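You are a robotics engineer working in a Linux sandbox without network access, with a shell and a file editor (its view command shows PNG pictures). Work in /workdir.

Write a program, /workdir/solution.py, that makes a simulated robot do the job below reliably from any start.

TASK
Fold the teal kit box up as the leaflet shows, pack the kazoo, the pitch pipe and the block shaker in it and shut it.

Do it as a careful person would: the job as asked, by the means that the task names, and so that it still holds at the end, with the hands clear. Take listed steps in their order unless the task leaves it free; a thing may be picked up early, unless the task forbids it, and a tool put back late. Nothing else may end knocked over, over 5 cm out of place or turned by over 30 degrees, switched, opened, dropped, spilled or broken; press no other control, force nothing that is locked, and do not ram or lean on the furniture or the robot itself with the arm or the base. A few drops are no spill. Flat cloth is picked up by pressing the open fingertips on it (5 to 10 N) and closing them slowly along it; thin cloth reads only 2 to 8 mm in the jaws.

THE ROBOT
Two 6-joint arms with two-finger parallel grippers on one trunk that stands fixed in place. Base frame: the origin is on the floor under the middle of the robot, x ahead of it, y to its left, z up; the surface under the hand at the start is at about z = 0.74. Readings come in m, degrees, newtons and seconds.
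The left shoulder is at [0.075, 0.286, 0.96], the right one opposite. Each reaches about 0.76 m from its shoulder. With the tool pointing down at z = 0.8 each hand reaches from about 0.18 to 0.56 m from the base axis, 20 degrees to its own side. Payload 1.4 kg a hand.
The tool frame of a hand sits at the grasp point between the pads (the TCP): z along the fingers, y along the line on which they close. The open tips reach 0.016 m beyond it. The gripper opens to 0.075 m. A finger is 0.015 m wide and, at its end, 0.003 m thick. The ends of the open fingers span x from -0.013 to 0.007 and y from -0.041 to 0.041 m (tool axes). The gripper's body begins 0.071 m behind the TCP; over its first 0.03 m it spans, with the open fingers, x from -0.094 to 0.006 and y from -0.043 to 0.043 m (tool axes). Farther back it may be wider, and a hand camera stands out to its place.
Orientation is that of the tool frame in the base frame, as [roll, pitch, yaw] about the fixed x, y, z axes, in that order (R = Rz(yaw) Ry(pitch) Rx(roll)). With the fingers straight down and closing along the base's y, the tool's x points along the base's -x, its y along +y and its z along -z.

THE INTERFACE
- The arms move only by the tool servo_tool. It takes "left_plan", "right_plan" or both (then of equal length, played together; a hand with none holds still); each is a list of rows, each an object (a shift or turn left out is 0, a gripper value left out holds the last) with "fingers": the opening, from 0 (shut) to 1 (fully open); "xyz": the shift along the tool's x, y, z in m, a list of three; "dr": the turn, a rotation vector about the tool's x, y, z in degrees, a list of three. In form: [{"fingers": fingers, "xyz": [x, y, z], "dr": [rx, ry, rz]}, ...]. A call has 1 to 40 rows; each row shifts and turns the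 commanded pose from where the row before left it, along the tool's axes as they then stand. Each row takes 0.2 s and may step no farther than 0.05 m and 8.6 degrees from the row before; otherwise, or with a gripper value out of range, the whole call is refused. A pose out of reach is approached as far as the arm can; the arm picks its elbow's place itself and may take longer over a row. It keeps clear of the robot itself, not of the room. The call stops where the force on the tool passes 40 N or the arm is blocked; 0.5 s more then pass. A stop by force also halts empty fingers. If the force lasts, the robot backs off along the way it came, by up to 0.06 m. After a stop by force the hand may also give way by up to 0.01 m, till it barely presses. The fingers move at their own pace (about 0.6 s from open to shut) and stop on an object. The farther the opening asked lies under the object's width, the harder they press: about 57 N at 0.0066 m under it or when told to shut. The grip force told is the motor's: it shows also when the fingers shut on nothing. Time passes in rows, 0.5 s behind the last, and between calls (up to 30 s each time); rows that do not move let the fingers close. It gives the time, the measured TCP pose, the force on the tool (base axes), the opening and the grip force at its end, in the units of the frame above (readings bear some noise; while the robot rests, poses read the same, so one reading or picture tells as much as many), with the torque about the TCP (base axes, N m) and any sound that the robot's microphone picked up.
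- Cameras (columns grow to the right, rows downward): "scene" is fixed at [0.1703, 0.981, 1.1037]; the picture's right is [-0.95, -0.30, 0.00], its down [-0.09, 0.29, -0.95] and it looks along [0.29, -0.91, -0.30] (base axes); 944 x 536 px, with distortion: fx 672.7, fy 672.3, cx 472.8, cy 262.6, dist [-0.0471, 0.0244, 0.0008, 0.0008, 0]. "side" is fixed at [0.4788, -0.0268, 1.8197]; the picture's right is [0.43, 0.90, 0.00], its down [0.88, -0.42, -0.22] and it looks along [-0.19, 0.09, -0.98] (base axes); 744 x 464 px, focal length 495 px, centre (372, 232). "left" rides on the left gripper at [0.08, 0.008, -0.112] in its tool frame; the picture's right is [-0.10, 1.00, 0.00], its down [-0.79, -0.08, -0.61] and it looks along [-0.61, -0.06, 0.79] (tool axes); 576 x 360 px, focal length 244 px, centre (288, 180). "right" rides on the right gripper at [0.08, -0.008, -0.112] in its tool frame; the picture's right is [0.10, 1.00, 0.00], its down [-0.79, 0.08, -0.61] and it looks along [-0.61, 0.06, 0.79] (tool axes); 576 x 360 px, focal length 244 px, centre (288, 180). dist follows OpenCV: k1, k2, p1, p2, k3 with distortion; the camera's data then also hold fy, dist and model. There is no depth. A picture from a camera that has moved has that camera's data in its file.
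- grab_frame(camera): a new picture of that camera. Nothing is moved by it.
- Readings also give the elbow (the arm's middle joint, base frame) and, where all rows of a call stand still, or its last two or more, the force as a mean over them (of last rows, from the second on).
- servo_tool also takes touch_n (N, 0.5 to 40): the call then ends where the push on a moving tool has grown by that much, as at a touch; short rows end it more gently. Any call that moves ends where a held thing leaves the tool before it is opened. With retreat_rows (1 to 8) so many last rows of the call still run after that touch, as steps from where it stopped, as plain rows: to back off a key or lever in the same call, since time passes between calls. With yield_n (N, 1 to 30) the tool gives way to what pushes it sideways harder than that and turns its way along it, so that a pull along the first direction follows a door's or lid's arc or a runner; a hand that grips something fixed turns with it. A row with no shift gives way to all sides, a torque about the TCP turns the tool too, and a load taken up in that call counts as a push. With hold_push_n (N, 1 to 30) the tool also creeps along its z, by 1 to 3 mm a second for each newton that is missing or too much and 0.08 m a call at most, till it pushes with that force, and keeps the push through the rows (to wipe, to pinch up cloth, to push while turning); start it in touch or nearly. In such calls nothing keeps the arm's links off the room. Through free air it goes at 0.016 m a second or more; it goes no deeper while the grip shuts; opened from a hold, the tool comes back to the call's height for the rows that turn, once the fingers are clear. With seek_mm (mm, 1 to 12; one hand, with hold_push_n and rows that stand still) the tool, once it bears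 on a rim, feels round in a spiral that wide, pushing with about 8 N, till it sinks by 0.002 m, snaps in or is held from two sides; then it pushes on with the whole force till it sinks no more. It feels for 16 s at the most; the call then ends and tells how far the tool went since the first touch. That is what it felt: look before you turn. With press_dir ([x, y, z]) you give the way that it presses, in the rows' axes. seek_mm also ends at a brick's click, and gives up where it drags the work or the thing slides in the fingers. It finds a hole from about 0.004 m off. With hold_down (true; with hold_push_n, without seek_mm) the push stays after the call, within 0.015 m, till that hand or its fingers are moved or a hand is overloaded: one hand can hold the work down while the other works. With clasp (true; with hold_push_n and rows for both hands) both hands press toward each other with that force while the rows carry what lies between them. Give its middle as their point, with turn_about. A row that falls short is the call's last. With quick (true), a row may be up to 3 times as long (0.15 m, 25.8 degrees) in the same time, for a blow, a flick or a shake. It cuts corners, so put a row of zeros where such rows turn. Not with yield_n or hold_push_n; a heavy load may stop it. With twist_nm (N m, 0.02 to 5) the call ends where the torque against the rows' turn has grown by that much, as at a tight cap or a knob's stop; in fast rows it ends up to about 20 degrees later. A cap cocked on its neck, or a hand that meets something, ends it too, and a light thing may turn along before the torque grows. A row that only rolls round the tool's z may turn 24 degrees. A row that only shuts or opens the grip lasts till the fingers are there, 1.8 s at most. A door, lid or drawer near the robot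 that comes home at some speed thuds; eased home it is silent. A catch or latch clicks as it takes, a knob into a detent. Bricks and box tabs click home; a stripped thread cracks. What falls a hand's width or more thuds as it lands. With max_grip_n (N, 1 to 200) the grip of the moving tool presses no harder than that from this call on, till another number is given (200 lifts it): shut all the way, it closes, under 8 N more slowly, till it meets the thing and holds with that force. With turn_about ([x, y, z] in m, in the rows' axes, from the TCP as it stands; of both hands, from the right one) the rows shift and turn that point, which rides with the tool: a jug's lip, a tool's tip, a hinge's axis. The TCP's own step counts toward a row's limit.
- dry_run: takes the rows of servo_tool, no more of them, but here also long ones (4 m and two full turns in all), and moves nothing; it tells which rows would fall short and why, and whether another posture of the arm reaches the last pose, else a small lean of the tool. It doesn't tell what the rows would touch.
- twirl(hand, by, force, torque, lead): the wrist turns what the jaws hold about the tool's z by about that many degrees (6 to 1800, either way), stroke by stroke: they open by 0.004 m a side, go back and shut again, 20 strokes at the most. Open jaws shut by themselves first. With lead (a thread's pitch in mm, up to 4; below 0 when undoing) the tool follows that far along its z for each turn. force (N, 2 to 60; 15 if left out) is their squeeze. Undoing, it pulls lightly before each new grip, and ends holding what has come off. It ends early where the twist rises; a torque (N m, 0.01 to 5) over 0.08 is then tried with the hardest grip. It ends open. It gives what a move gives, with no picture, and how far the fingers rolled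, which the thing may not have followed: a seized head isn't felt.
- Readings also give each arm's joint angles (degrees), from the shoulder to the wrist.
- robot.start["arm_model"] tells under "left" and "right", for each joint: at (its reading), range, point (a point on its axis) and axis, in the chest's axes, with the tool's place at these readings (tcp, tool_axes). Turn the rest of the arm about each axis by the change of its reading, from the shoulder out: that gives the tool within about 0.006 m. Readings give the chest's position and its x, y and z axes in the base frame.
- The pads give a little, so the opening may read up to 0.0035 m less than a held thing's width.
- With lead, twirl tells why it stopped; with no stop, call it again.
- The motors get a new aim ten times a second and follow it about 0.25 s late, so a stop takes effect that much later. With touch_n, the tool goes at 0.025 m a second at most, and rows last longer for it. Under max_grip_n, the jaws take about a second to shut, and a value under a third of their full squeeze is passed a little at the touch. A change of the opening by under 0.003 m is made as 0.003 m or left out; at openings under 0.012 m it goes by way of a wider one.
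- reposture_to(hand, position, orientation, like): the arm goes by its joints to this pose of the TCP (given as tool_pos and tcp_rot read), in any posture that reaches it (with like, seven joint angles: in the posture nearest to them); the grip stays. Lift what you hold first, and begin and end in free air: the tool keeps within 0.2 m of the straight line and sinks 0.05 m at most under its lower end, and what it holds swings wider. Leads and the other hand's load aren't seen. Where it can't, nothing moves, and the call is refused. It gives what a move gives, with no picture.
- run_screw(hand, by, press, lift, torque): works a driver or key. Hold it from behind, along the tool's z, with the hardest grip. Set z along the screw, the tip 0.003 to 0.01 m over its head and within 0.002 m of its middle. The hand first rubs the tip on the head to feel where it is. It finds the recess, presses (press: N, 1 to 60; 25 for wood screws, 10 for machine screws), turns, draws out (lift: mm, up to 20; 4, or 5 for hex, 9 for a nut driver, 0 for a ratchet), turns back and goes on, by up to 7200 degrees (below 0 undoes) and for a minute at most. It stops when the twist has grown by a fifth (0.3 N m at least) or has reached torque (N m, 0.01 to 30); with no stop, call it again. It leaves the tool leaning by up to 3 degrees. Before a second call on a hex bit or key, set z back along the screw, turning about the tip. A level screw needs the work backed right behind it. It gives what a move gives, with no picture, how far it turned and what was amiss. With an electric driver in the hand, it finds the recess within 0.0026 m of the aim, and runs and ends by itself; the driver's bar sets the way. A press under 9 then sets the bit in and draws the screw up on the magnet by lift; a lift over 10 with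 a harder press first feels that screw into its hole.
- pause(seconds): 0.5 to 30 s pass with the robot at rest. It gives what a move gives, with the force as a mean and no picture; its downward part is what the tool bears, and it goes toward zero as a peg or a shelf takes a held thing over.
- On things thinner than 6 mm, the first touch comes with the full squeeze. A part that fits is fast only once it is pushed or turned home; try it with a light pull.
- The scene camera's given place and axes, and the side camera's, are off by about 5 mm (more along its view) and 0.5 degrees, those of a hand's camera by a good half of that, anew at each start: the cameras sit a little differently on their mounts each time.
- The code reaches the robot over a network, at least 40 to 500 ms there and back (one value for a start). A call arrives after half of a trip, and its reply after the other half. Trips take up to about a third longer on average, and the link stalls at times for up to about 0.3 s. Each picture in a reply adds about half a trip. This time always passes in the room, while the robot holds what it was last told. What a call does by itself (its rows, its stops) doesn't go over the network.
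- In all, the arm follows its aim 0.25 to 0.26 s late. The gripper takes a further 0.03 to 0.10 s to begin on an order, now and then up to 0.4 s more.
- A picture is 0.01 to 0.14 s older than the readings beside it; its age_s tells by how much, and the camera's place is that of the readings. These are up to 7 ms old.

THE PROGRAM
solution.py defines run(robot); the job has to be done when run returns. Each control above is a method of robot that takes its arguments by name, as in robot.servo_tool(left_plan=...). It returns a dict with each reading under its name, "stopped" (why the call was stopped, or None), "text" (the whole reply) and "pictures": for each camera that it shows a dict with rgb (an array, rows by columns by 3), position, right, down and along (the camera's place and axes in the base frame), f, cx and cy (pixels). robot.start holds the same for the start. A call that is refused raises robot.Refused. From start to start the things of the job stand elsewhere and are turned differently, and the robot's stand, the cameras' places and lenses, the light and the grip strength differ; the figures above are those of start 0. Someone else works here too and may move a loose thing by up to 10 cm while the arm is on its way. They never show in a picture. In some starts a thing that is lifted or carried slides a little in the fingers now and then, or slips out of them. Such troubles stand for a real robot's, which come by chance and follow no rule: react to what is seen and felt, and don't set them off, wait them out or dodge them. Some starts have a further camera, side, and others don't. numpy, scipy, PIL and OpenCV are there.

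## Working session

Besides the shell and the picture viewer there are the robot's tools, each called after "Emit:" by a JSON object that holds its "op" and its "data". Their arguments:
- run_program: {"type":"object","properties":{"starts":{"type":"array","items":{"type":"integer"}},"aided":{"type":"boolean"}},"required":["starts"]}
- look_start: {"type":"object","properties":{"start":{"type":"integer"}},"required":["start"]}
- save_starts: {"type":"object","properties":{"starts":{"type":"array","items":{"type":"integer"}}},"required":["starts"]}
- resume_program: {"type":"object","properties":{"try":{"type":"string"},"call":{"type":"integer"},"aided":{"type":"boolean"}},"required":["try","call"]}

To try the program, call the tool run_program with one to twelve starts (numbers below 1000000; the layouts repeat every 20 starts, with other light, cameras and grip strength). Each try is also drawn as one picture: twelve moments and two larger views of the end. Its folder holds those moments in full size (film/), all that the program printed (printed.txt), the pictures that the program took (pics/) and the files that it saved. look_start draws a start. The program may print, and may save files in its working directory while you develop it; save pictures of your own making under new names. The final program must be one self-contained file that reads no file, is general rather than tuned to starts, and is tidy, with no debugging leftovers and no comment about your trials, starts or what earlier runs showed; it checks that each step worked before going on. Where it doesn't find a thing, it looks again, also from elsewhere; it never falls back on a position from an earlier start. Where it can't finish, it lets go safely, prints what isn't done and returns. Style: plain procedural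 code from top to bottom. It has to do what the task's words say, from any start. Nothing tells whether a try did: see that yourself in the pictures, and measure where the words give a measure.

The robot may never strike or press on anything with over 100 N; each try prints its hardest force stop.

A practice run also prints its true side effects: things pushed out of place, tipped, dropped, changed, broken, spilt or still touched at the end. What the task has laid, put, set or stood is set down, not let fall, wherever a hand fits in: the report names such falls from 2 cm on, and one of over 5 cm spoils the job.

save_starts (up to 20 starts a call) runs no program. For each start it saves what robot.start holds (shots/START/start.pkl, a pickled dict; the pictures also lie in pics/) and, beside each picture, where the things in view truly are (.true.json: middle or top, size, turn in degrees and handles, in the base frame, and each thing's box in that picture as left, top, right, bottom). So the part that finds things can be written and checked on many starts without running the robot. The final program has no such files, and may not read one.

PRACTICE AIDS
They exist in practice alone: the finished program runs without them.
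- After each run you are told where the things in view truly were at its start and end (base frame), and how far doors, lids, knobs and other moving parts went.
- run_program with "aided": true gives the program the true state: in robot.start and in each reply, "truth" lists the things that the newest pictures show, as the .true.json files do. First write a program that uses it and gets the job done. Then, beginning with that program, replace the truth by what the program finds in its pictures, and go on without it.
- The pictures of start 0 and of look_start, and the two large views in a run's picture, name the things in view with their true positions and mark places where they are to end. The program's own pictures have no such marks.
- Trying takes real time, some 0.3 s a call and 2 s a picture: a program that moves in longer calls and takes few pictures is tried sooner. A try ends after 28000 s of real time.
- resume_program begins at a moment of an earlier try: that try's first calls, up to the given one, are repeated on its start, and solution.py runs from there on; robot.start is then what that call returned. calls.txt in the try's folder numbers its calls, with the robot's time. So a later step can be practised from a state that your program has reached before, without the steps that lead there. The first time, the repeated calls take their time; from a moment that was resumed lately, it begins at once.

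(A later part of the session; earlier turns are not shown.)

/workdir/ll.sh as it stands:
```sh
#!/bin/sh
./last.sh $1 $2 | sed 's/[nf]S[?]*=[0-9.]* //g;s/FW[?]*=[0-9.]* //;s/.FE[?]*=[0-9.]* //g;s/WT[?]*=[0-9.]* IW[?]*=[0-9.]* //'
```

View /workdir/my/lay.png

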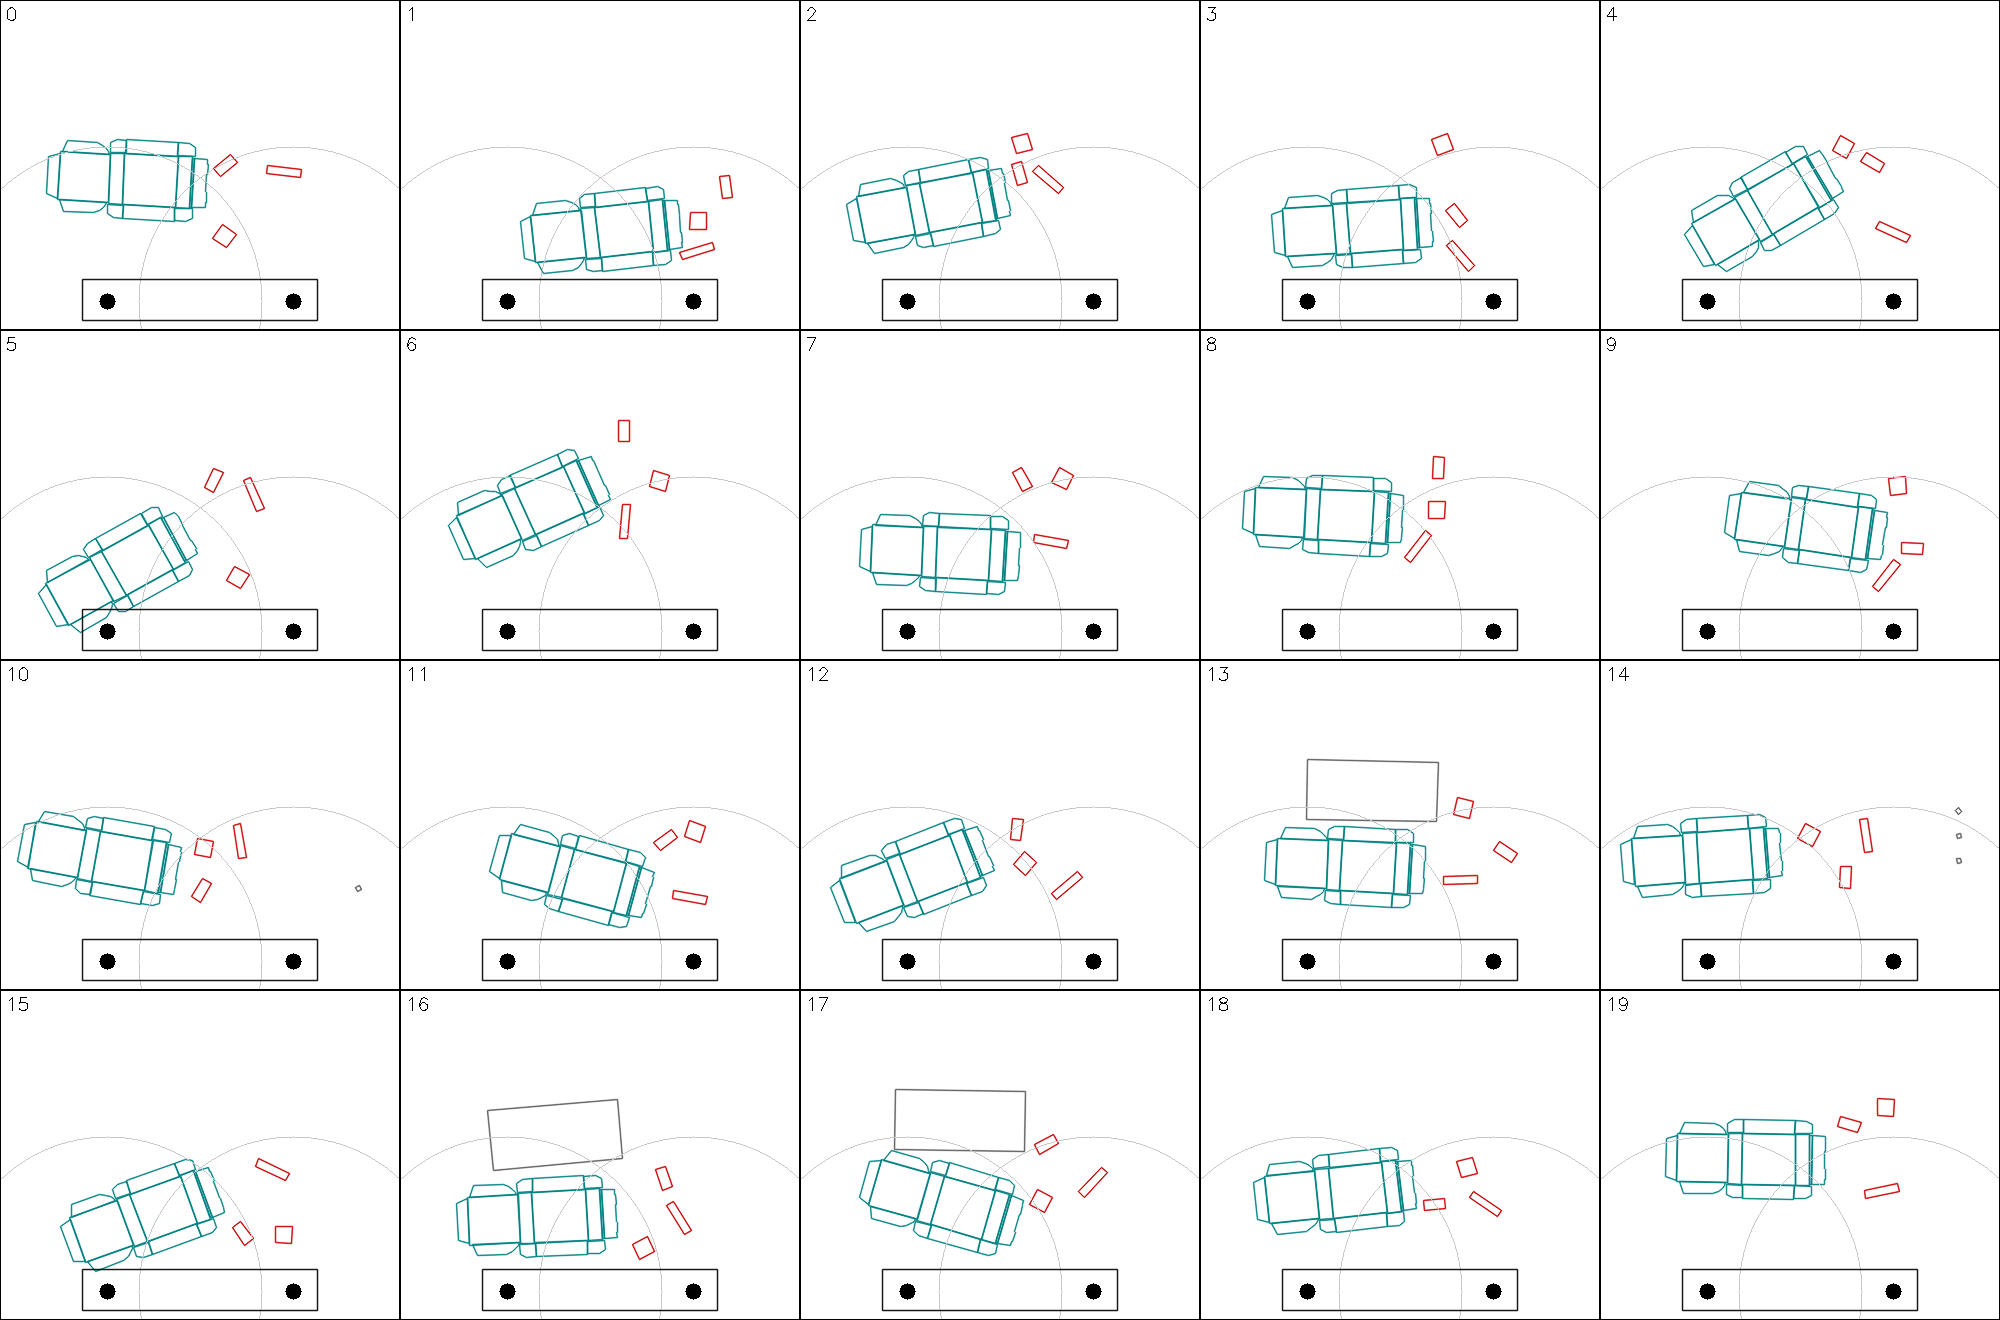

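```bash
cd /workdir; ls runs | tail -8; cat runs/052_start13/log.txt | sed 's/[nf]S[?]*=[0-9.]* //g;s/FW[?]*=[0-9.]* //;s/.FE[?]*=[0-9.]* //g;s/WT[?]*=[0-9.]* IW[?]*=[0-9.]* //' | cut -c1-220; nproc; free -g
```

```text
046_start13
047_start13
048_start13
049_start13
050_start13
051_start13
052_start13
053_start3
[549] right off | BW=90.6 nBE=94.2 fBE=92.0 nW=93.1 LF=52.9 L=56.8 fW=86.4 | box [375.  39.   1.] z0 t0 | l [ 1.3 59.1 63. ] g63.4/0 F[ 0.2 -0.6  3.4] | r [   2.4 -135.4   90.4] g0.0/36 F[-1.3  0.2 -1.2]
[550] 66 | BW=90.6 nBE=94.2 fBE=92.0 nW=93.1 LF=52.9 L=61.4 fW=86.5 | box [375.  39.   1.] z0 t0 | l [ 0.7 56.4 60.3] g63.7/0 F[-2.   1.8  1.9] | r [   2.1 -135.9   90.3] g0.0/37 F[-0.1  0.3 -2. ]
[556] ready | BW=90.4 nBE=94.2 fBE=91.2 nW=93.1 LF=69.1 L=61.8 fW=86.4 | box [375.  39.   1.] z0 t0 | l [ 0.6 56.5 60.2] g63.4/0 F[-2.9  1.8  2.8] | r [ -0.1 -55.1 122.1] g49.6/0 F[ 0.3 -1.3  1.3]
[557] (62, 14, 45, 45) | BW=90.6 nBE=94.2 fBE=91.2 nW=93.1 LF=74.4 L=68.2 fW=86.7 | box [375.  39.   1.] z0 t0 | l [ 0.8 57.3 61.1] g63.4/0 F[1.6 0.2 3.1] | r [  0.3 -62.4 102.1] g44.8/0 F[ 0.3 -1.4  1.9]
[558] (66, 16, 50, 36) | BW=89.6 nBE=94.2 fBE=91.2 nW=93.1 LF=84.2 L=70.7 fW=86.7 | box [375.  39.   1.] z0 t0 | l [ 0.6 56.3 59.2] g63.7/0 F[-2.3  2.5  2.6] | r [  0.2 -62.9  93.9] g35.8/0 F[ 0.8 -1.4  2.6]
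[559] (70, 19, 52, 28) | BW=86.4 nBE=94.2 fBE=91.2 nW=93.1 LF=92.7 L=74.7 fW=86.8 | box [375.  39.   1.] z0 t0 | l [ 0.5 58.  57.2] g63.7/0 F[-2.6  4.3  3.8] | r [  1.1 -61.2  85. ] g27.8/0 F[ 0.9 -2.2  0.6]
[560] (74, 20, 52, 26) | BW=85.7 nBE=89.5 fBE=89.4 nW=93.1 LF=93.1 L=79.5 fW=86.9 | box [375.  39.   1.] z0 t0 | l [ 0.5 57.5 55.2] g63.7/1 F[-3.   4.   2.4] | r [ -0.1 -62.6  75.3] g25.0/0 F[ 1.9 -2.4  0.7]
[561] (78, 20, 50, 26) | BW=86.0 nBE=89.2 fBE=89.2 nW=93.0 LF=89.9 L=81.5 fW=87.0 | box [375.  39.   1.] z0 t0 | l [ 0.4 56.8 53.4] g63.7/0 F[-1.4  4.2  3.9] | r [  0.1 -64.4  69.5] g25.0/1 F[-1.6 -2.4  2.4]
[562] (82, 20, 48, 26) | BW=86.3 nBE=89.2 fBE=89.2 nW=92.8 LF=90.4 L=83.9 fW=87.1 | box [375.  39.   1.] z0 t0 | l [ 0.2 55.9 51.4] g63.7/0 F[-3.2  2.7  3.4] | r [  0.5 -64.7  62.3] g25.0/0 F[-3.4 -1.5  1.6]
[565] (83, 20, 35, 26) | BW=86.4 nBE=89.2 fBE=89.2 nW=92.7 LF=90.4 L=85.0 fW=87.1 | box [375.  39.   1.] z0 t0 | l [-0.3 55.6 50.8] g63.7/0 F[-3.5  3.3  2.1] | r [  1.4 -66.   61. ] g25.0/0 F[ 1.  -0.7  0.4]
[566] (84, 20, 20, 26) | BW=86.5 nBE=89.2 fBE=89.2 nW=92.7 LF=90.3 L=85.3 fW=87.1 | box [375.  39.   1.] z0 t0 | l [-0.1 55.5 50.4] g63.7/0 F[-2.9  2.9  2.6] | r [  0.9 -68.3  62.3] g25.0/0 F[-3.4 -2.2  0.9]
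[567] (85, 20, 10, 26) | BW=86.6 nBE=89.3 fBE=89.3 nW=92.7 LF=90.2 L=86.5 fW=87.2 | box [375.  39.   1.] z0 t0 | l [ 0.1 55.1 49.8] g63.7/0 F[-3.   3.6  2. ] | r [  1.1 -69.8  61.3] g25.0/0 F[-2.8 -2.4  0.7]
[568] shut | BW=86.7 nBE=89.3 fBE=89.3 nW=92.7 LF=89.7 L=87.8 fW=87.2 | box [375.  40.   1.] z0 t0 | l [-0.6 56.3 49.4] g63.7/1 F[-2.9  3.4  2.6] | r [ -0.7 -68.6  61.4] g2.2/1 F[-3.6 -3.5  0.1]
[569] down 88 | BW=87.1 nBE=89.5 fBE=89.5 nW=92.4 LF=87.7 L=91.6 fW=87.4 | box [375.  40.   1.] z0 t0 | l [-0.5 56.  49.2] g63.7/0 F[-3.   3.6  2.2] | r [ -1.1 -69.7  49.5] g2.2/0 F[ 2.5 -1.   2.5]
[570] down 91 | BW=87.4 nBE=89.8 fBE=89.8 nW=92.4 LF=85.6 L=94.1 fW=87.6 | box [375.  40.   1.] z0 t0 | l [-0.6 55.4 48. ] g63.7/0 F[-2.9  3.8  2.9] | r [ -1.4 -70.2  41.4] g2.2/1 F[ 0.1 -1.7  2.9]
[571] down 92 | BW=87.5 nBE=89.9 fBE=89.9 nW=92.4 LF=84.9 L=94.8 fW=87.6 | box [375.  40.   1.] z0 t0 | l [-0.7 55.4 47.3] g63.7/0 F[-2.   2.1  3.7] | r [ -1.2 -70.   39.2] g2.2/2 F[ 0.6 -1.   3.4]
== state down after call 572
[573] waited | BW=87.5 nBE=89.9 fBE=89.8 nW=92.4 LF=84.8 L=94.9 fW=87.6 | box [375.  40.   1.] z0 t0 | l [-0.7 55.4 47.3] g63.7/1 F[-2.3  3.5  3.2] | r [ -1.2 -70.   39.2] g2.2/1 F[ 1.2 -0.4  3. ]
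[575] left off | BW=87.4 nBE?=89.7 fBE=89.6 nW=92.4 LF=84.7 L=95.0 fW=87.6 | box [375.  42.   1.] z0 t0 | l [  0.1  57.6 130. ] g71.7/0 F[-1.4  0.7 -1.6] | r [ -0.8 -68.7  39.3] g2.2/0 F[ 1.  -0.1  2. ]
[576] up | BW=87.4 nBE=89.7 fBE=89.6 nW=92.4 LF=84.7 L=95.0 fW=87.6 | box [375.  42.   1.] z0 t0 | r [  2.5 -60.6 119.4] g2.2/0 F[-1.7 -0.1 -1.2]
[577] end | BW=87.4 nBE=89.7 fBE=89.6 nW=92.4 LF=84.7 L=95.0 fW=87.6 | box [375.  42.   1.] z0 t0
[578] end | BW=87.4 nBE=89.7 fBE=89.6 nW=92.4 LF=84.7 L=95.0 fW=87.6 | box [375.  42.   1.] z0 t0
[580] end | BW=87.4 nBE=89.7 fBE=89.6 nW=92.4 LF=84.7 L=95.0 fW=87.6 | box [375.  42.   1.] z0 t0
2
               total        used        free      shared  buff/cache   available
Mem:               3           0           3           0           0           3
Swap:              0           0           0
```

```bash
cd /workdir; df -h . | tail -1; du -sh runs; ls runs/037_start13 runs/038_start13 | head -30; grep -l "click" runs/*/log.txt; for r in $(grep -l "click" runs/*/log.txt | tail -2); do cut -c1-260 $r | head -30; done
```

```text
/dev/vda        252G  2.2G   79G   3% /
638M	runs
runs/037_start13:
calls.txt
film
film.png
log.txt
pics
printed.txt
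solution.py

runs/038_start13:
calls.txt
film
film.png
log.txt
pics
printed.txt
solution.py
v
runs/032_start13/log.txt
runs/033_start13/log.txt
0 (32, 79, array([-5.7,  1.9,  0.4,  0.1,  0. ,  0.1])) [372.3  91.6  -6.8]
[262] press 0 | nS=88.7 FW=89.5 nFE=89.6 WT=80.2 IW=98.8 fS=88.7 nBE=82.9 fFE=89.6 fBE=70.8 | box [372.  97.  -6.] z0 t0 | r [ -5.4 -81.2  48.1] g0.0/36 F[-0.2 -1.9  3.8]
[] ['stopped', 'text', 'truth', 'pictures']
   SOUND heard: click, click
ERR Failed("a move was cut short: ['right hand out of reach, approached as far as the arm can: row 1 (row 1: the arm would meet the other arm; short by 0.01 m and 1.0 degrees)']") ["exp:move(step=3, right=[at((-5, -81, 46), R, 0, (0, 0, -n))]); say(f'press", '
[263] end | nS=88.7 FW=89.4 nFE=89.6 WT=80.6 IW=98.4 fS=88.7 nBE=82.9 fFE=89.6 fBE=70.8 | box [372.  97.  -6.] z1 t0 | l [-8.3 22.  76. ] g0.0/40 F[-0.8  0.5 -1.6] | r [ -5.8 -81.5  47.6] g0.0/36 F[-3.8 -4.7  5.4]
   SOUND heard: click, click
[262] press | nS=88.7 FW=89.4 nFE=89.6 WT=81.2 IW=97.8 fS=88.7 nBE=82.9 fFE?=89.6 fBE=70.8 | box [372.  97.  -6.] z1 t0 | r [ -4.  -81.1  44.9] g0.0/36 F[ 0.2  0.2 17.1]
[263] up | nS=88.7 FW=89.4 nFE=89.6 WT=81.4 IW=97.6 fS=88.7 nBE=82.9 fFE?=89.6 fBE=70.8 | box [372.  97.  -6.] z1 t0 | l [-104.9  278.3  201.4] g0.0/41 F[ 0.2 -0.6 -1.6] | r [ -3.5 -84.1  96.7] g0.0/36 F[-2.3 -3.1 -1.8]
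== state seated after call 264
208 (208, 247, array([-2.4,  1.3,  1.5, -0.4, -0.1,  0.5])) [373.2  89.5  -7.3]
[268] near wing seen -0.8 n134/159 | nS=88.7 FW?=89.4 nFE?=89.6 WT?=81.4 IW?=97.6 fS=88.7 nBE=82.9 fFE?=89.6 fBE=70.8 | box [372.  97.  -6.] z1 t0
[274]    closed roll -1.6 a 15.9/18 s -1.5 | nS=88.7 FW?=89.4 nFE?=89.6 WT?=81.4 IW?=97.6 fS=88.7 nBE=82.9 fFE?=89.6 fBE=70.8 | box [372.  97.  -6.] z1 t0 | l [-90.6 221.9  -4.2] g52.5/13 F[-1.  -0.2 26.4]
[276]    r32 gNone roll 32.8 a 18.5/18 s -32.4 | nS=88.7 FW?=89.4 nFE?=89.6 WT?=81.4 IW?=97.6 fS=88.7 nBE=82.9 fFE?=89.6 fBE=70.8 | box [372.  97.  -6.] z1 t0 | l [-83.6 223.   11.9] g44.5/0 F[-0.8 -1.4 21.9]
[278] near wing seen -0.0 n137/159 | nS=88.7 FW?=89.4 nFE?=89.6 WT?=81.4 IW?=97.6 fS=88.7 nBE=82.9 fFE?=89.6 fBE=70.8 | box [372.  97.  -7.] z1 t0
[284]    closed roll -1.4 a 11.4/18 s -1.7 | nS=88.7 FW?=89.4 nFE?=89.6 WT?=81.4 IW?=97.6 fS=88.7 nBE=82.9 fFE?=89.6 fBE=70.8 nW=0.3 | box [372.  97.  -7.] z1 t0 | l [-91.5 222.8  -4. ] g48.0/14 F[-4.1 -0.6 27.5]
[286]    r32 gNone roll 33.4 a 18.8/18 s -32.6 | nS=88.7 FW?=89.4 nFE?=89.6 WT?=81.4 IW?=97.6 fS=88.7 nBE=82.9 fFE?=89.6 fBE=70.8 nW=1.1 | box [372.  97.  -7.] z1 t0 | l [-86.1 223.   12.1] g44.8/0 F[-0.5  0.7 21.8]
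[288] near wing seen 1.5 n146/165 | nS=88.7 FW?=89.4 nFE?=89.6 WT?=81.4 IW?=97.6 fS=88.7 nBE=82.9 fFE?=89.6 fBE=70.8 nW=1.1 | box [372.  97.  -7.] z1 t0
[294]    closed roll -1.5 a 12.7/18 s -0.8 | nS=88.7 FW?=89.4 nFE?=89.6 WT?=81.4 IW?=97.6 fS=88.7 nBE=82.9 fFE?=89.6 fBE=70.8 nW=1.4 | box [372.  97.  -7.] z1 t0 | l [-91.1 223.1  -4.1] g49.3/4 F[-5.1 -1.7 29.6]
[296]    r32 gNone roll 33.3 a 17.9/18 s -31.8 | nS=88.7 FW?=89.4 nFE?=89.6 WT?=81.4 IW?=97.6 fS=88.7 nBE=82.9 fFE?=89.6 fBE=70.8 nW=1.5 | box [372.  97.  -7.] z1 t0 | l [-85.3 222.9  11.8] g44.2/0 F[-0.   0.3 22.4]
[298] near wing seen 1.8 n138/165 | nS=88.7 FW?=89.4 nFE?=89.6 WT?=81.4 IW?=97.6 fS=88.7 nBE=82.9 fFE?=89.6 fBE=70.8 nW=1.5 | box [372.  97.  -7.] z1 t0
[304]    closed roll -1.5 a 13.6/18 s -1.0 | nS=88.7 FW?=89.4 nFE?=89.6 WT?=81.4 IW?=97.6 fS=88.7 nBE=82.9 fFE?=89.6 fBE=70.8 nW=1.5 | box [372.  97.  -7.] z1 t0 | l [-91.1 223.8  -4.3] g50.2/8 F[-3.1 -0.1 27. ]
[306]    r32 gNone roll 32.6 a 18.2/18 s -32.0 | nS=88.7 FW?=89.4 nFE?=89.6 WT?=81.4 IW?=97.6 fS=88.7 nBE=82.9 fFE?=89.6 fBE=70.8 | box [372.  97.  -7.] z1 t0 | l [-82.3 223.7  11.7] g44.5/0 F[-0.3  0.7 22.2]
[308] near wing seen 0.9 n147/170 | nS=88.7 FW?=89.4 nFE?=89.6 WT?=81.4 IW?=97.6 fS=88.7 nBE=82.9 fFE?=89.6 fBE=70.8 | box [372.  97.  -7.] z1 t0
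[314]    closed roll -1.5 a 16.8/18 s -1.5 | nS=88.7 FW?=89.4 nFE?=89.6 WT?=81.4 IW?=97.6 fS=88.7 nBE=82.9 fFE?=89.6 fBE=70.8 | box [372.  97.  -7.] z1 t0 | l [-91.3 221.4  -3.9] g53.4/5 F[-2.2 -0.1 25.7]
[316]    r32 gNone roll 33.3 a 19.0/18 s -33.0 | nS=88.7 FW?=89.4 nFE?=89.6 WT?=81.4 IW?=97.6 fS=88.7 nBE=82.9 fFE?=89.6 fBE=70.8 | box [372.  97.  -7.] z1 t0 | l [-84.8 222.1  11.9] g44.8/0 F[-0.6 -0.1 22.1]
[318] near wing seen 2.4 n144/167 | nS=88.7 FW?=89.4 nFE?=89.6 WT?=81.4 IW?=97.6 fS=88.7 nBE=82.9 fFE?=89.6 fBE=70.8 | box [372.  97.  -7.] z1 t0
[324]    closed roll -0.9 a 11.8/18 s -2.1 | nS=88.7 FW?=89.4 nFE?=89.6 WT?=81.4 IW?=97.6 fS=88.7 nBE=82.9 fFE?=89.6 fBE=70.8 | box [371.  97.  -7.] z1 t0 | l [-92.3 224.4  -3.9] g48.3/11 F[-4.9 -0.5 26.4]
[326]    r32 gNone roll 33.4 a 18.4/18 s -32.7 | nS=88.7 FW?=89.4 nFE?=89.6 WT?=81.4 IW?=97.6 fS=88.7 nBE=82.9 fFE?=89.6 fBE=70.8 | box [371.  97.  -7.] z1 t0 | l [-84.3 223.9  12. ] g44.2/0 F[-1.3 -0.2 22.3]
[328] near wing seen 2.8 n150/171 | nS=88.7 FW?=89.4 nFE?=89.6 WT?=81.4 IW?=97.6 fS=88.7 nBE=82.9 fFE?=89.6 fBE=70.8 | box [371.  97.  -7.] z1 t0
[334]    closed roll -1.1 a 10.8/18 s -2.0 | nS=88.7 FW?=89.4 nFE?=89.6 WT?=81.4 IW?=97.6 fS=88.7 nBE=82.9 fFE?=89.6 fBE=70.8 | box [371.  97.  -7.] z1 t0 | l [-92.  223.3  -3.3] g47.4/10 F[-1.4 -0.1 24.8]
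[336]    r32 gNone roll 33.1 a 18.6/18 s -32.6 | nS=88.7 FW?=89.4 nFE?=89.6 WT?=81.4 IW?=97.6 fS=88.7 nBE=82.9 fFE?=89.6 fBE=70.8 | box [371.  97.  -7.] z1 t0 | l [-85.3 223.9  11.8] g44.5/0 F[-1.   0.6 21. ]
[338] near wing seen 2.6 n152/167 | nS=88.7 FW?=89.4 nFE?=89.6 WT?=81.4 IW?=97.6 fS=88.7 nBE=82.9 fFE?=89.6 fBE=70.8 | box [371.  97.  -7.] z1 t0
[344]    closed roll -1.1 a 10.4/18 s -2.0 | nS=88.7 FW?=89.4 nFE?=89.6 WT?=81.4 IW?=97.6 fS=88.7 nBE=82.9 fFE?=89.6 fBE=70.8 | box [371.  97.  -7.] z1 t0 | l [-92.4 222.9  -3.4] g47.0/10 F[-2.   0.6 24.6]
[346]    r32 gNone roll 33.1 a 18.2/18 s -32.4 | nS=88.7 FW?=89.4 nFE?=89.6 WT?=81.4 IW?=97.6 fS=88.7 nBE=82.9 fFE?=89.6 fBE=70.8 | box [371.  97.  -7.] z1 t0 | l [-85.8 223.9  11.6] g44.2/0 F[-1.8  0.5 21.3]
[348] near wing seen 1.1 n145/166 | nS=88.7 FW?=89.4 nFE?=89.6 WT?=81.4 IW?=97.6 fS=88.7 nBE=82.9 fFE?=89.6 fBE=70.8 | box [371.  97.  -7.] z1 t0
```

```bash
cd /workdir; for r in 031 032 033; do echo "## $r"; awk '/^def exp/{p=1} p' runs/${r}_start13/solution.py | cut -c1-260 | head -14; done; cut -c1-200 runs/031_start13/log.txt | sed 's/[nf]BE[?]*=[0-9.]* //g' | tail -32; tail -3 runs/052_start13/calls.txt | cut -c1-300
```

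```text
## 031
def exp(robot):
    restore(robot, '/workdir/runs/028_start13/st_pulled.pkl'); D['focus'] = -0.08
    roll_inner_wall('right')
    lift('left'); shot('scene', 'fw'); dump('front')
## 032
def exp(robot):
    restore(robot, '/workdir/runs/031_start13/st_front.pkl'); D['focus'] = -0.08; S['angles'].update(true_angles())
    c = grab('right'); box_may_have_moved(2, .5); log(fit_box(c), S['fit'][2:], S['est'][BOX]); keep(overlay(c, *camera_in_box(c), S['angles']), 'r')
    R = aim(80)
    travel('right', at((-5, -81, 80), R, 0))
    move(step=5, right=[at((-5, -81, 52), R, 0)]); settle('right')
    for n in (0, 5, 10, 16, 24):
        move(step=3, right=[at((-5, -81, 46), R, 0, (0, 0, -n))]); say(f'press {n}', ['right']); log([l for l in S['reply']['text'].splitlines() if not re.match('(left|right|chest|time)', l)], [k for k in S['reply'] if not re.match('(left|right|chest|time)', k
    lift('right', 100); say('up'); shot('right', 'seated'); shot('scene', 'seated'); dump('seated')
## 033
def exp(robot):
    restore(robot, '/workdir/runs/031_start13/st_front.pkl'); D['focus'] = 0.2; S['angles'].update(true_angles())
    park('left')
    R = aim(80)
    travel('right', at((-5, -81, 80), R, 0))
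    move(step=5, right=[at((-5, -81, 52), R, 0)]); settle('right')
    move(step=3, right=[at((-5, -81, 46), R, 0), at((-5, -81, 46), R, 0, (0, 0, -15))], rest=2); say('press', ['right'])
    lift('right', 100); say('up'); park('right'); dump('seated')
    travel('left', reachable('left', (0, 200, 150), aim(0), 75)); c = grab('left'); box_may_have_moved(4, 1); log(fit_box(c), S['fit'][2:], S['est'][BOX]); keep(overlay(c, *camera_in_box(c), S['angles']), 'r')
    for name, yaw in (('near wing', -90), ('far wing', -90), ('lid flap', 0)):
        x, y = FLAPS[name][1]
        travel('left', at((x * 0.7, y - (30 if not x else 0), 80), aim(yaw), 75))
        raise_flap('left', name, yaw)
        shot('scene', name); shot('left', name); dump(name.replace(' ', ''))
[235] (-53, 28, 0, 46, (0, -6)) O [-96.9  37.2] I [-50.5  37.9] g46 lean 1 | nS=91.8 FW=91.0 nFE=108.9 WT=82.9 IW=19.9 fS=90.0 fFE=101.1 | box [372.  98.  -6.] z0 t0
[236] (-64, 22, 0, 23, (0, -6)) O [-87.5  36.2] I [-61.6  36.4] g26 lean 1 | nS=91.8 FW=90.8 nFE=104.4 WT=66.9 IW=50.9 fS=88.7 fFE=96.2 | box [372.  98.  -6.] z0 t0
[237] (-64, 20, 0, 34, (0, -6)) O [-95.8  21.1] I [-61.9  21.6] g34 lean 1 | nS=89.9 FW=88.0 nFE=89.9 WT=96.2 IW=44.1 fS=89.9 fFE=89.5 | box [372.  98.  -6.] z0 t0
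[238] (-68, 18, 0, 19, (0, -5)) O [-89.   19.7] I [-69.5  19.6] g20 lean -0 | nS=90.0 FW=88.7 nFE=89.5 WT=97.6 IW=60.3 fS=90.0 fFE=89.5 | box [372.  98.  -6.] z0 t0
[239] (-68, 17, 0, 29, (0, -4)) O [-92.5  11.5] I [-63.7  12. ] g29 lean 1 | nS=89.9 FW=88.4 nFE=89.5 WT=96.6 IW=56.0 fS=89.9 fFE=89.5 | box [372.  98.  -6.] z0 t0
[240] (-69, 18, -3, 19, (0, -1)) O [-88.9  12.5] I [-67.1  11.8] g22 lean -2 | nS=89.1 FW=90.5 nFE=90.0 WT=87.8 IW=71.7 fS=89.2 fFE=90.0 | box [372.  98.  -6.] z1 t0
== state half after call 240
[241] (-72, 19, -3, 17, (0, 0), 8) O [-89.3  13.4] I [-79.7  12.9] g10 lean -3 | nS=89.1 FW=90.5 nFE=90.0 WT=70.0 IW=110.1 fS=89.1 fFE=90.0 | box [372.  98.  -6.] z0 t0
[242] (-74, 20, 0, 15, (0, 0), 8) O [-88.7  13.4] I [-79.7  13.3] g9 lean -0 | nS=88.6 FW=90.0 nFE=89.6 WT=70.1 IW=110.0 fS=88.7 fFE=89.6 | box [372.  98.  -6.] z0 t0
[243] (-75, 21, 5, 13, (0, 0), 6) O [-88.3  13.6] I [-79.   14.2] g9 lean 4 | nS=88.5 FW=90.0 nFE=89.6 WT=68.2 IW=111.8 fS=88.7 fFE=89.6 | box [372.  98.  -6.] z0 t0
[244] (-76, 21, 10, 12, (0, 0), 6) O [-89.1  13.3] I [-77.4  15.1] g12 lean 9 | nS=88.5 FW=89.9 nFE=89.6 WT=63.0 IW=113.2 fS=88.6 fFE=89.6 | box [372.  97.  -7.] z0 t0
[245] (-77, 21, 5, 11, (0, 0), 6) O [-89.4  13.1] I [-80.1  13.7] g9 lean 4 | nS=88.5 FW=89.9 nFE=89.6 WT=70.7 IW=109.4 fS=88.6 fFE=89.6 | box [372.  97.  -7.] z0 t0
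[246] (-78, 20, 0, 10, (0, 0), 5) O [-89.2  12.9] I [-80.6  12.8] g9 lean -0 | nS=88.5 FW=90.0 nFE=89.6 WT=73.5 IW=106.8 fS=88.6 fFE=89.6 | box [372.  97.  -7.] z0 t0
[247] (-78, 19, -4, 10, (0, -3), 5) O [-90.4  12.6] I [-81.1  12. ] g9 lean -4 | nS=88.6 FW=90.6 nFE=90.0 WT=75.9 IW=104.5 fS=88.7 fFE=90.0 | box [372.  97.  -6.] z0 t0
[248] squeeze O [-90.5  12.8] I [-81.2  12.1] g9 lean -4 | nS=88.6 FW=90.6 nFE=90.0 WT=76.0 IW=104.4 fS=88.7 fFE=90.0 | box [372.  97.  -6.] z1 t0
[251] open | nS=88.5 FW=89.6 nFE=89.6 WT=75.6 IW=103.2 fS=88.6 fFE=89.6 | box [372.  97.  -6.] z0 t0 | r [-17.6 -84.1  14.9] g60.2/0 F[ 0.3  3.9 -0.2]
[253] up | nS=88.5 FW=89.6 nFE=89.6 WT=75.6 IW=103.2 fS=88.6 fFE=89.6 | box [372.  97.  -6.] z0 t0 | r [-15.1 -84.8  97.1] g60.2/0 F[-0.4 -1.8 -3.1]
== state front after call 255
578 1557.1 s pause
579 1577.9 s pause
580 1578.3 s grab_frame
```

```bash
cd /workdir; grep -h "land r" runs/049_start13/log.txt runs/050_start13/log.txt | cut -c1-420; awk '/^def exp/{p=1} p' runs/050_start13/solution.py | cut -c1-220 | head -16
```

```text
     a26 | land r-2 i25 z-0 g70.7/0 F3,17 A0 b0 | closed r-2 i23 z-1 g59.5/10 F-3,16 A0 b-2 | half r12 i23 z-0 g56.3/11 F-7,17 A24 b-2 | rolled r34 i21 z-0 g44.8/7 F-6,19 A51 b2 | held r34 i21 z-0 g44.8/7 F-6,19 A51 b2
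     a30 | land r-2 i30 z-1 g74.2/0 F1,17 A27 b0 | closed r-2 i29 z-0 g61.8/6 F-3,15 A27 b-3 | half r15 i29 z-0 g50.6/4 F-5,19 A64 b-2 | rolled r33 i30 z-0 g42.9/0 F-5,22 A89 b-2 | upright 30.2 r33 i29 z-0 g28.5/0 F-5,21 A113 b-2 | over 26.2 r34 i29 z-0 g24.3/0 F-5,20 A119 b-2 | held r34 i30 z-0 g24.3/0 F-7,21 A119 b-2
     a30 | land r-1 i24 z0 g54.1/0 F-2,25 A78 b0 | closed r-1 i24 z0 g44.8/0 F-4,22 A78 b0 | half r18 i24 z1 g44.2/0 F-4,20 A78 b0 | rolled r36 i25 z0 g44.2/0 F-3,17 A81 b0 | upright 30.2 r36 i21 z0 g27.8/0 F-3,16 A105 b0 | over 21.4 r37 i20 z0 g19.8/0 F-4,15 A117 b0 | over 15.4 r37 i19 z0 g13.4/0 F-4,13 A127 b0 | over 9.4 r41 i3 z8 g9.0/2 F2,1 A117 b-4 | held r41 i3 z8 g8.6/2 F1,1 A117 b-4
     a26 | land r-2 i26 z-0 g70.7/0 F3,13 A0 b0 | closed r-2 i24 z-0 g61.1/13 F-3,13 A0 b-2 | half r11 i22 z0 g38.4/0 F-5,16 A6 b0 | rolled r32 i24 z-0 g37.8/0 F-5,19 A6 b0 | held r32 i24 z-0 g37.8/0 F-5,20 A6 b0
     a30 | land r-2 i31 z-0 g74.9/0 F1,14 A6 b0 | closed r-2 i29 z-1 g65.9/13 F-2,13 A6 b-3 | half r12 i29 z-0 g62.1/4 F-7,17 A30 b-3 | rolled r34 i26 z0 g47.4/7 F-6,19 A62 b0 | held r34 i26 z0 g47.4/7 F-5,19 A62 b1
     a30 | land r-3 i32 z0 g74.6/0 F1,13 A34 b0 | closed r-2 i27 z-1 g57.3/7 F-3,14 A36 b-3 | half r14 i29 z-0 g42.6/0 F-6,20 A80 b-3 | rolled r33 i30 z0 g41.9/0 F-5,22 A93 b-3 | upright 30.5 r33 i30 z-0 g31.0/0 F-5,23 A111 b-3 | held r33 i30 z-0 g31.0/0 F-5,22 A111 b-3
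     a34 | land r-1 i28 z0 g57.6/0 F0,17 A78 b0 | closed r-1 i27 z-0 g48.3/0 F-4,20 A78 b-1 | half r17 i27 z0 g47.7/0 F-4,18 A78 b-1 | rolled r36 i27 z0 g47.4/0 F-3,17 A81 b-1 | upright 26.4 r37 i23 z0 g26.2/0 F-1,18 A114 b-1 | pre 6.2 r39 i23 z-0 g26.2/0 F-5,19 A115 b-1 | over r42 i6 z12 g6.1/2 F-1,0 A122 b0 | held r42 i8 z10 g6.1/2 F0,2 A122 b2
     a34 | land r-2 i32 z-0 g57.3/0 F-5,27 A80 b1 | closed r-2 i30 z-3 g46.7/0 F-9,29 A80 b1 | half r16 i32 z-0 g46.1/0 F-5,24 A80 b1 | rolled r35 i32 z-0 g46.1/0 F-5,19 A87 b1 | upright 29.9 r35 i31 z-0 g31.4/0 F-4,18 A112 b1 | pre 9.1 r38 i30 z-0 g29.1/0 F-3,21 A116 b1 | over r37 i28 z0 g9.9/24 F-2,18 A156 b1 | held r37 i28 z0 g9.6/22 F-1,18 A155 b1
def exp(robot):
    restore(robot, '/workdir/runs/039_start13/st_farwing.pkl'); D['focus'] = 0.0; S['angles'].update(true_angles())
    Q = aim(0, (40, 0)); Q2 = aim(0, (55, 0)); say('begin')
    travel('left', at((0, 270, 80), aim(0), 75))
    c = grab('left'); box_may_have_moved(3, 1); log(fit_box(c), S['fit'][2:], S['est'][BOX])
    for k in range(4):
        r = pinch('left', 'lid flap', aim(0), 112, 26 if k == 0 else 30); say(f'flap {r}', []); S['angles'].update(true_angles())
        c = grab('left'); box_may_have_moved(3, 1); fit_box(c)
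        if angle('lid flap') > 52: break
    slide_box(np.array([382, 20, 0.]), {'left': (0, 180), 'right': (0, -20)}); say(f"slid {S['est'][BOX]}"); park('right')
    travel('left', at((-50, 226, 80), aim(-90), 75))
    c = grab('left'); box_may_have_moved(3, 1); log(fit_box(c), S['fit'][2:], S['est'][BOX])
    for k in range(3):
        r = pinch('left', 'near wing', aim(-90), 158, 34); say(f'wing {r}', []); S['angles'].update(true_angles())
        c = grab('left'); box_may_have_moved(3, 1); fit_box(c)
        if angle('near wing') > 86: break
```

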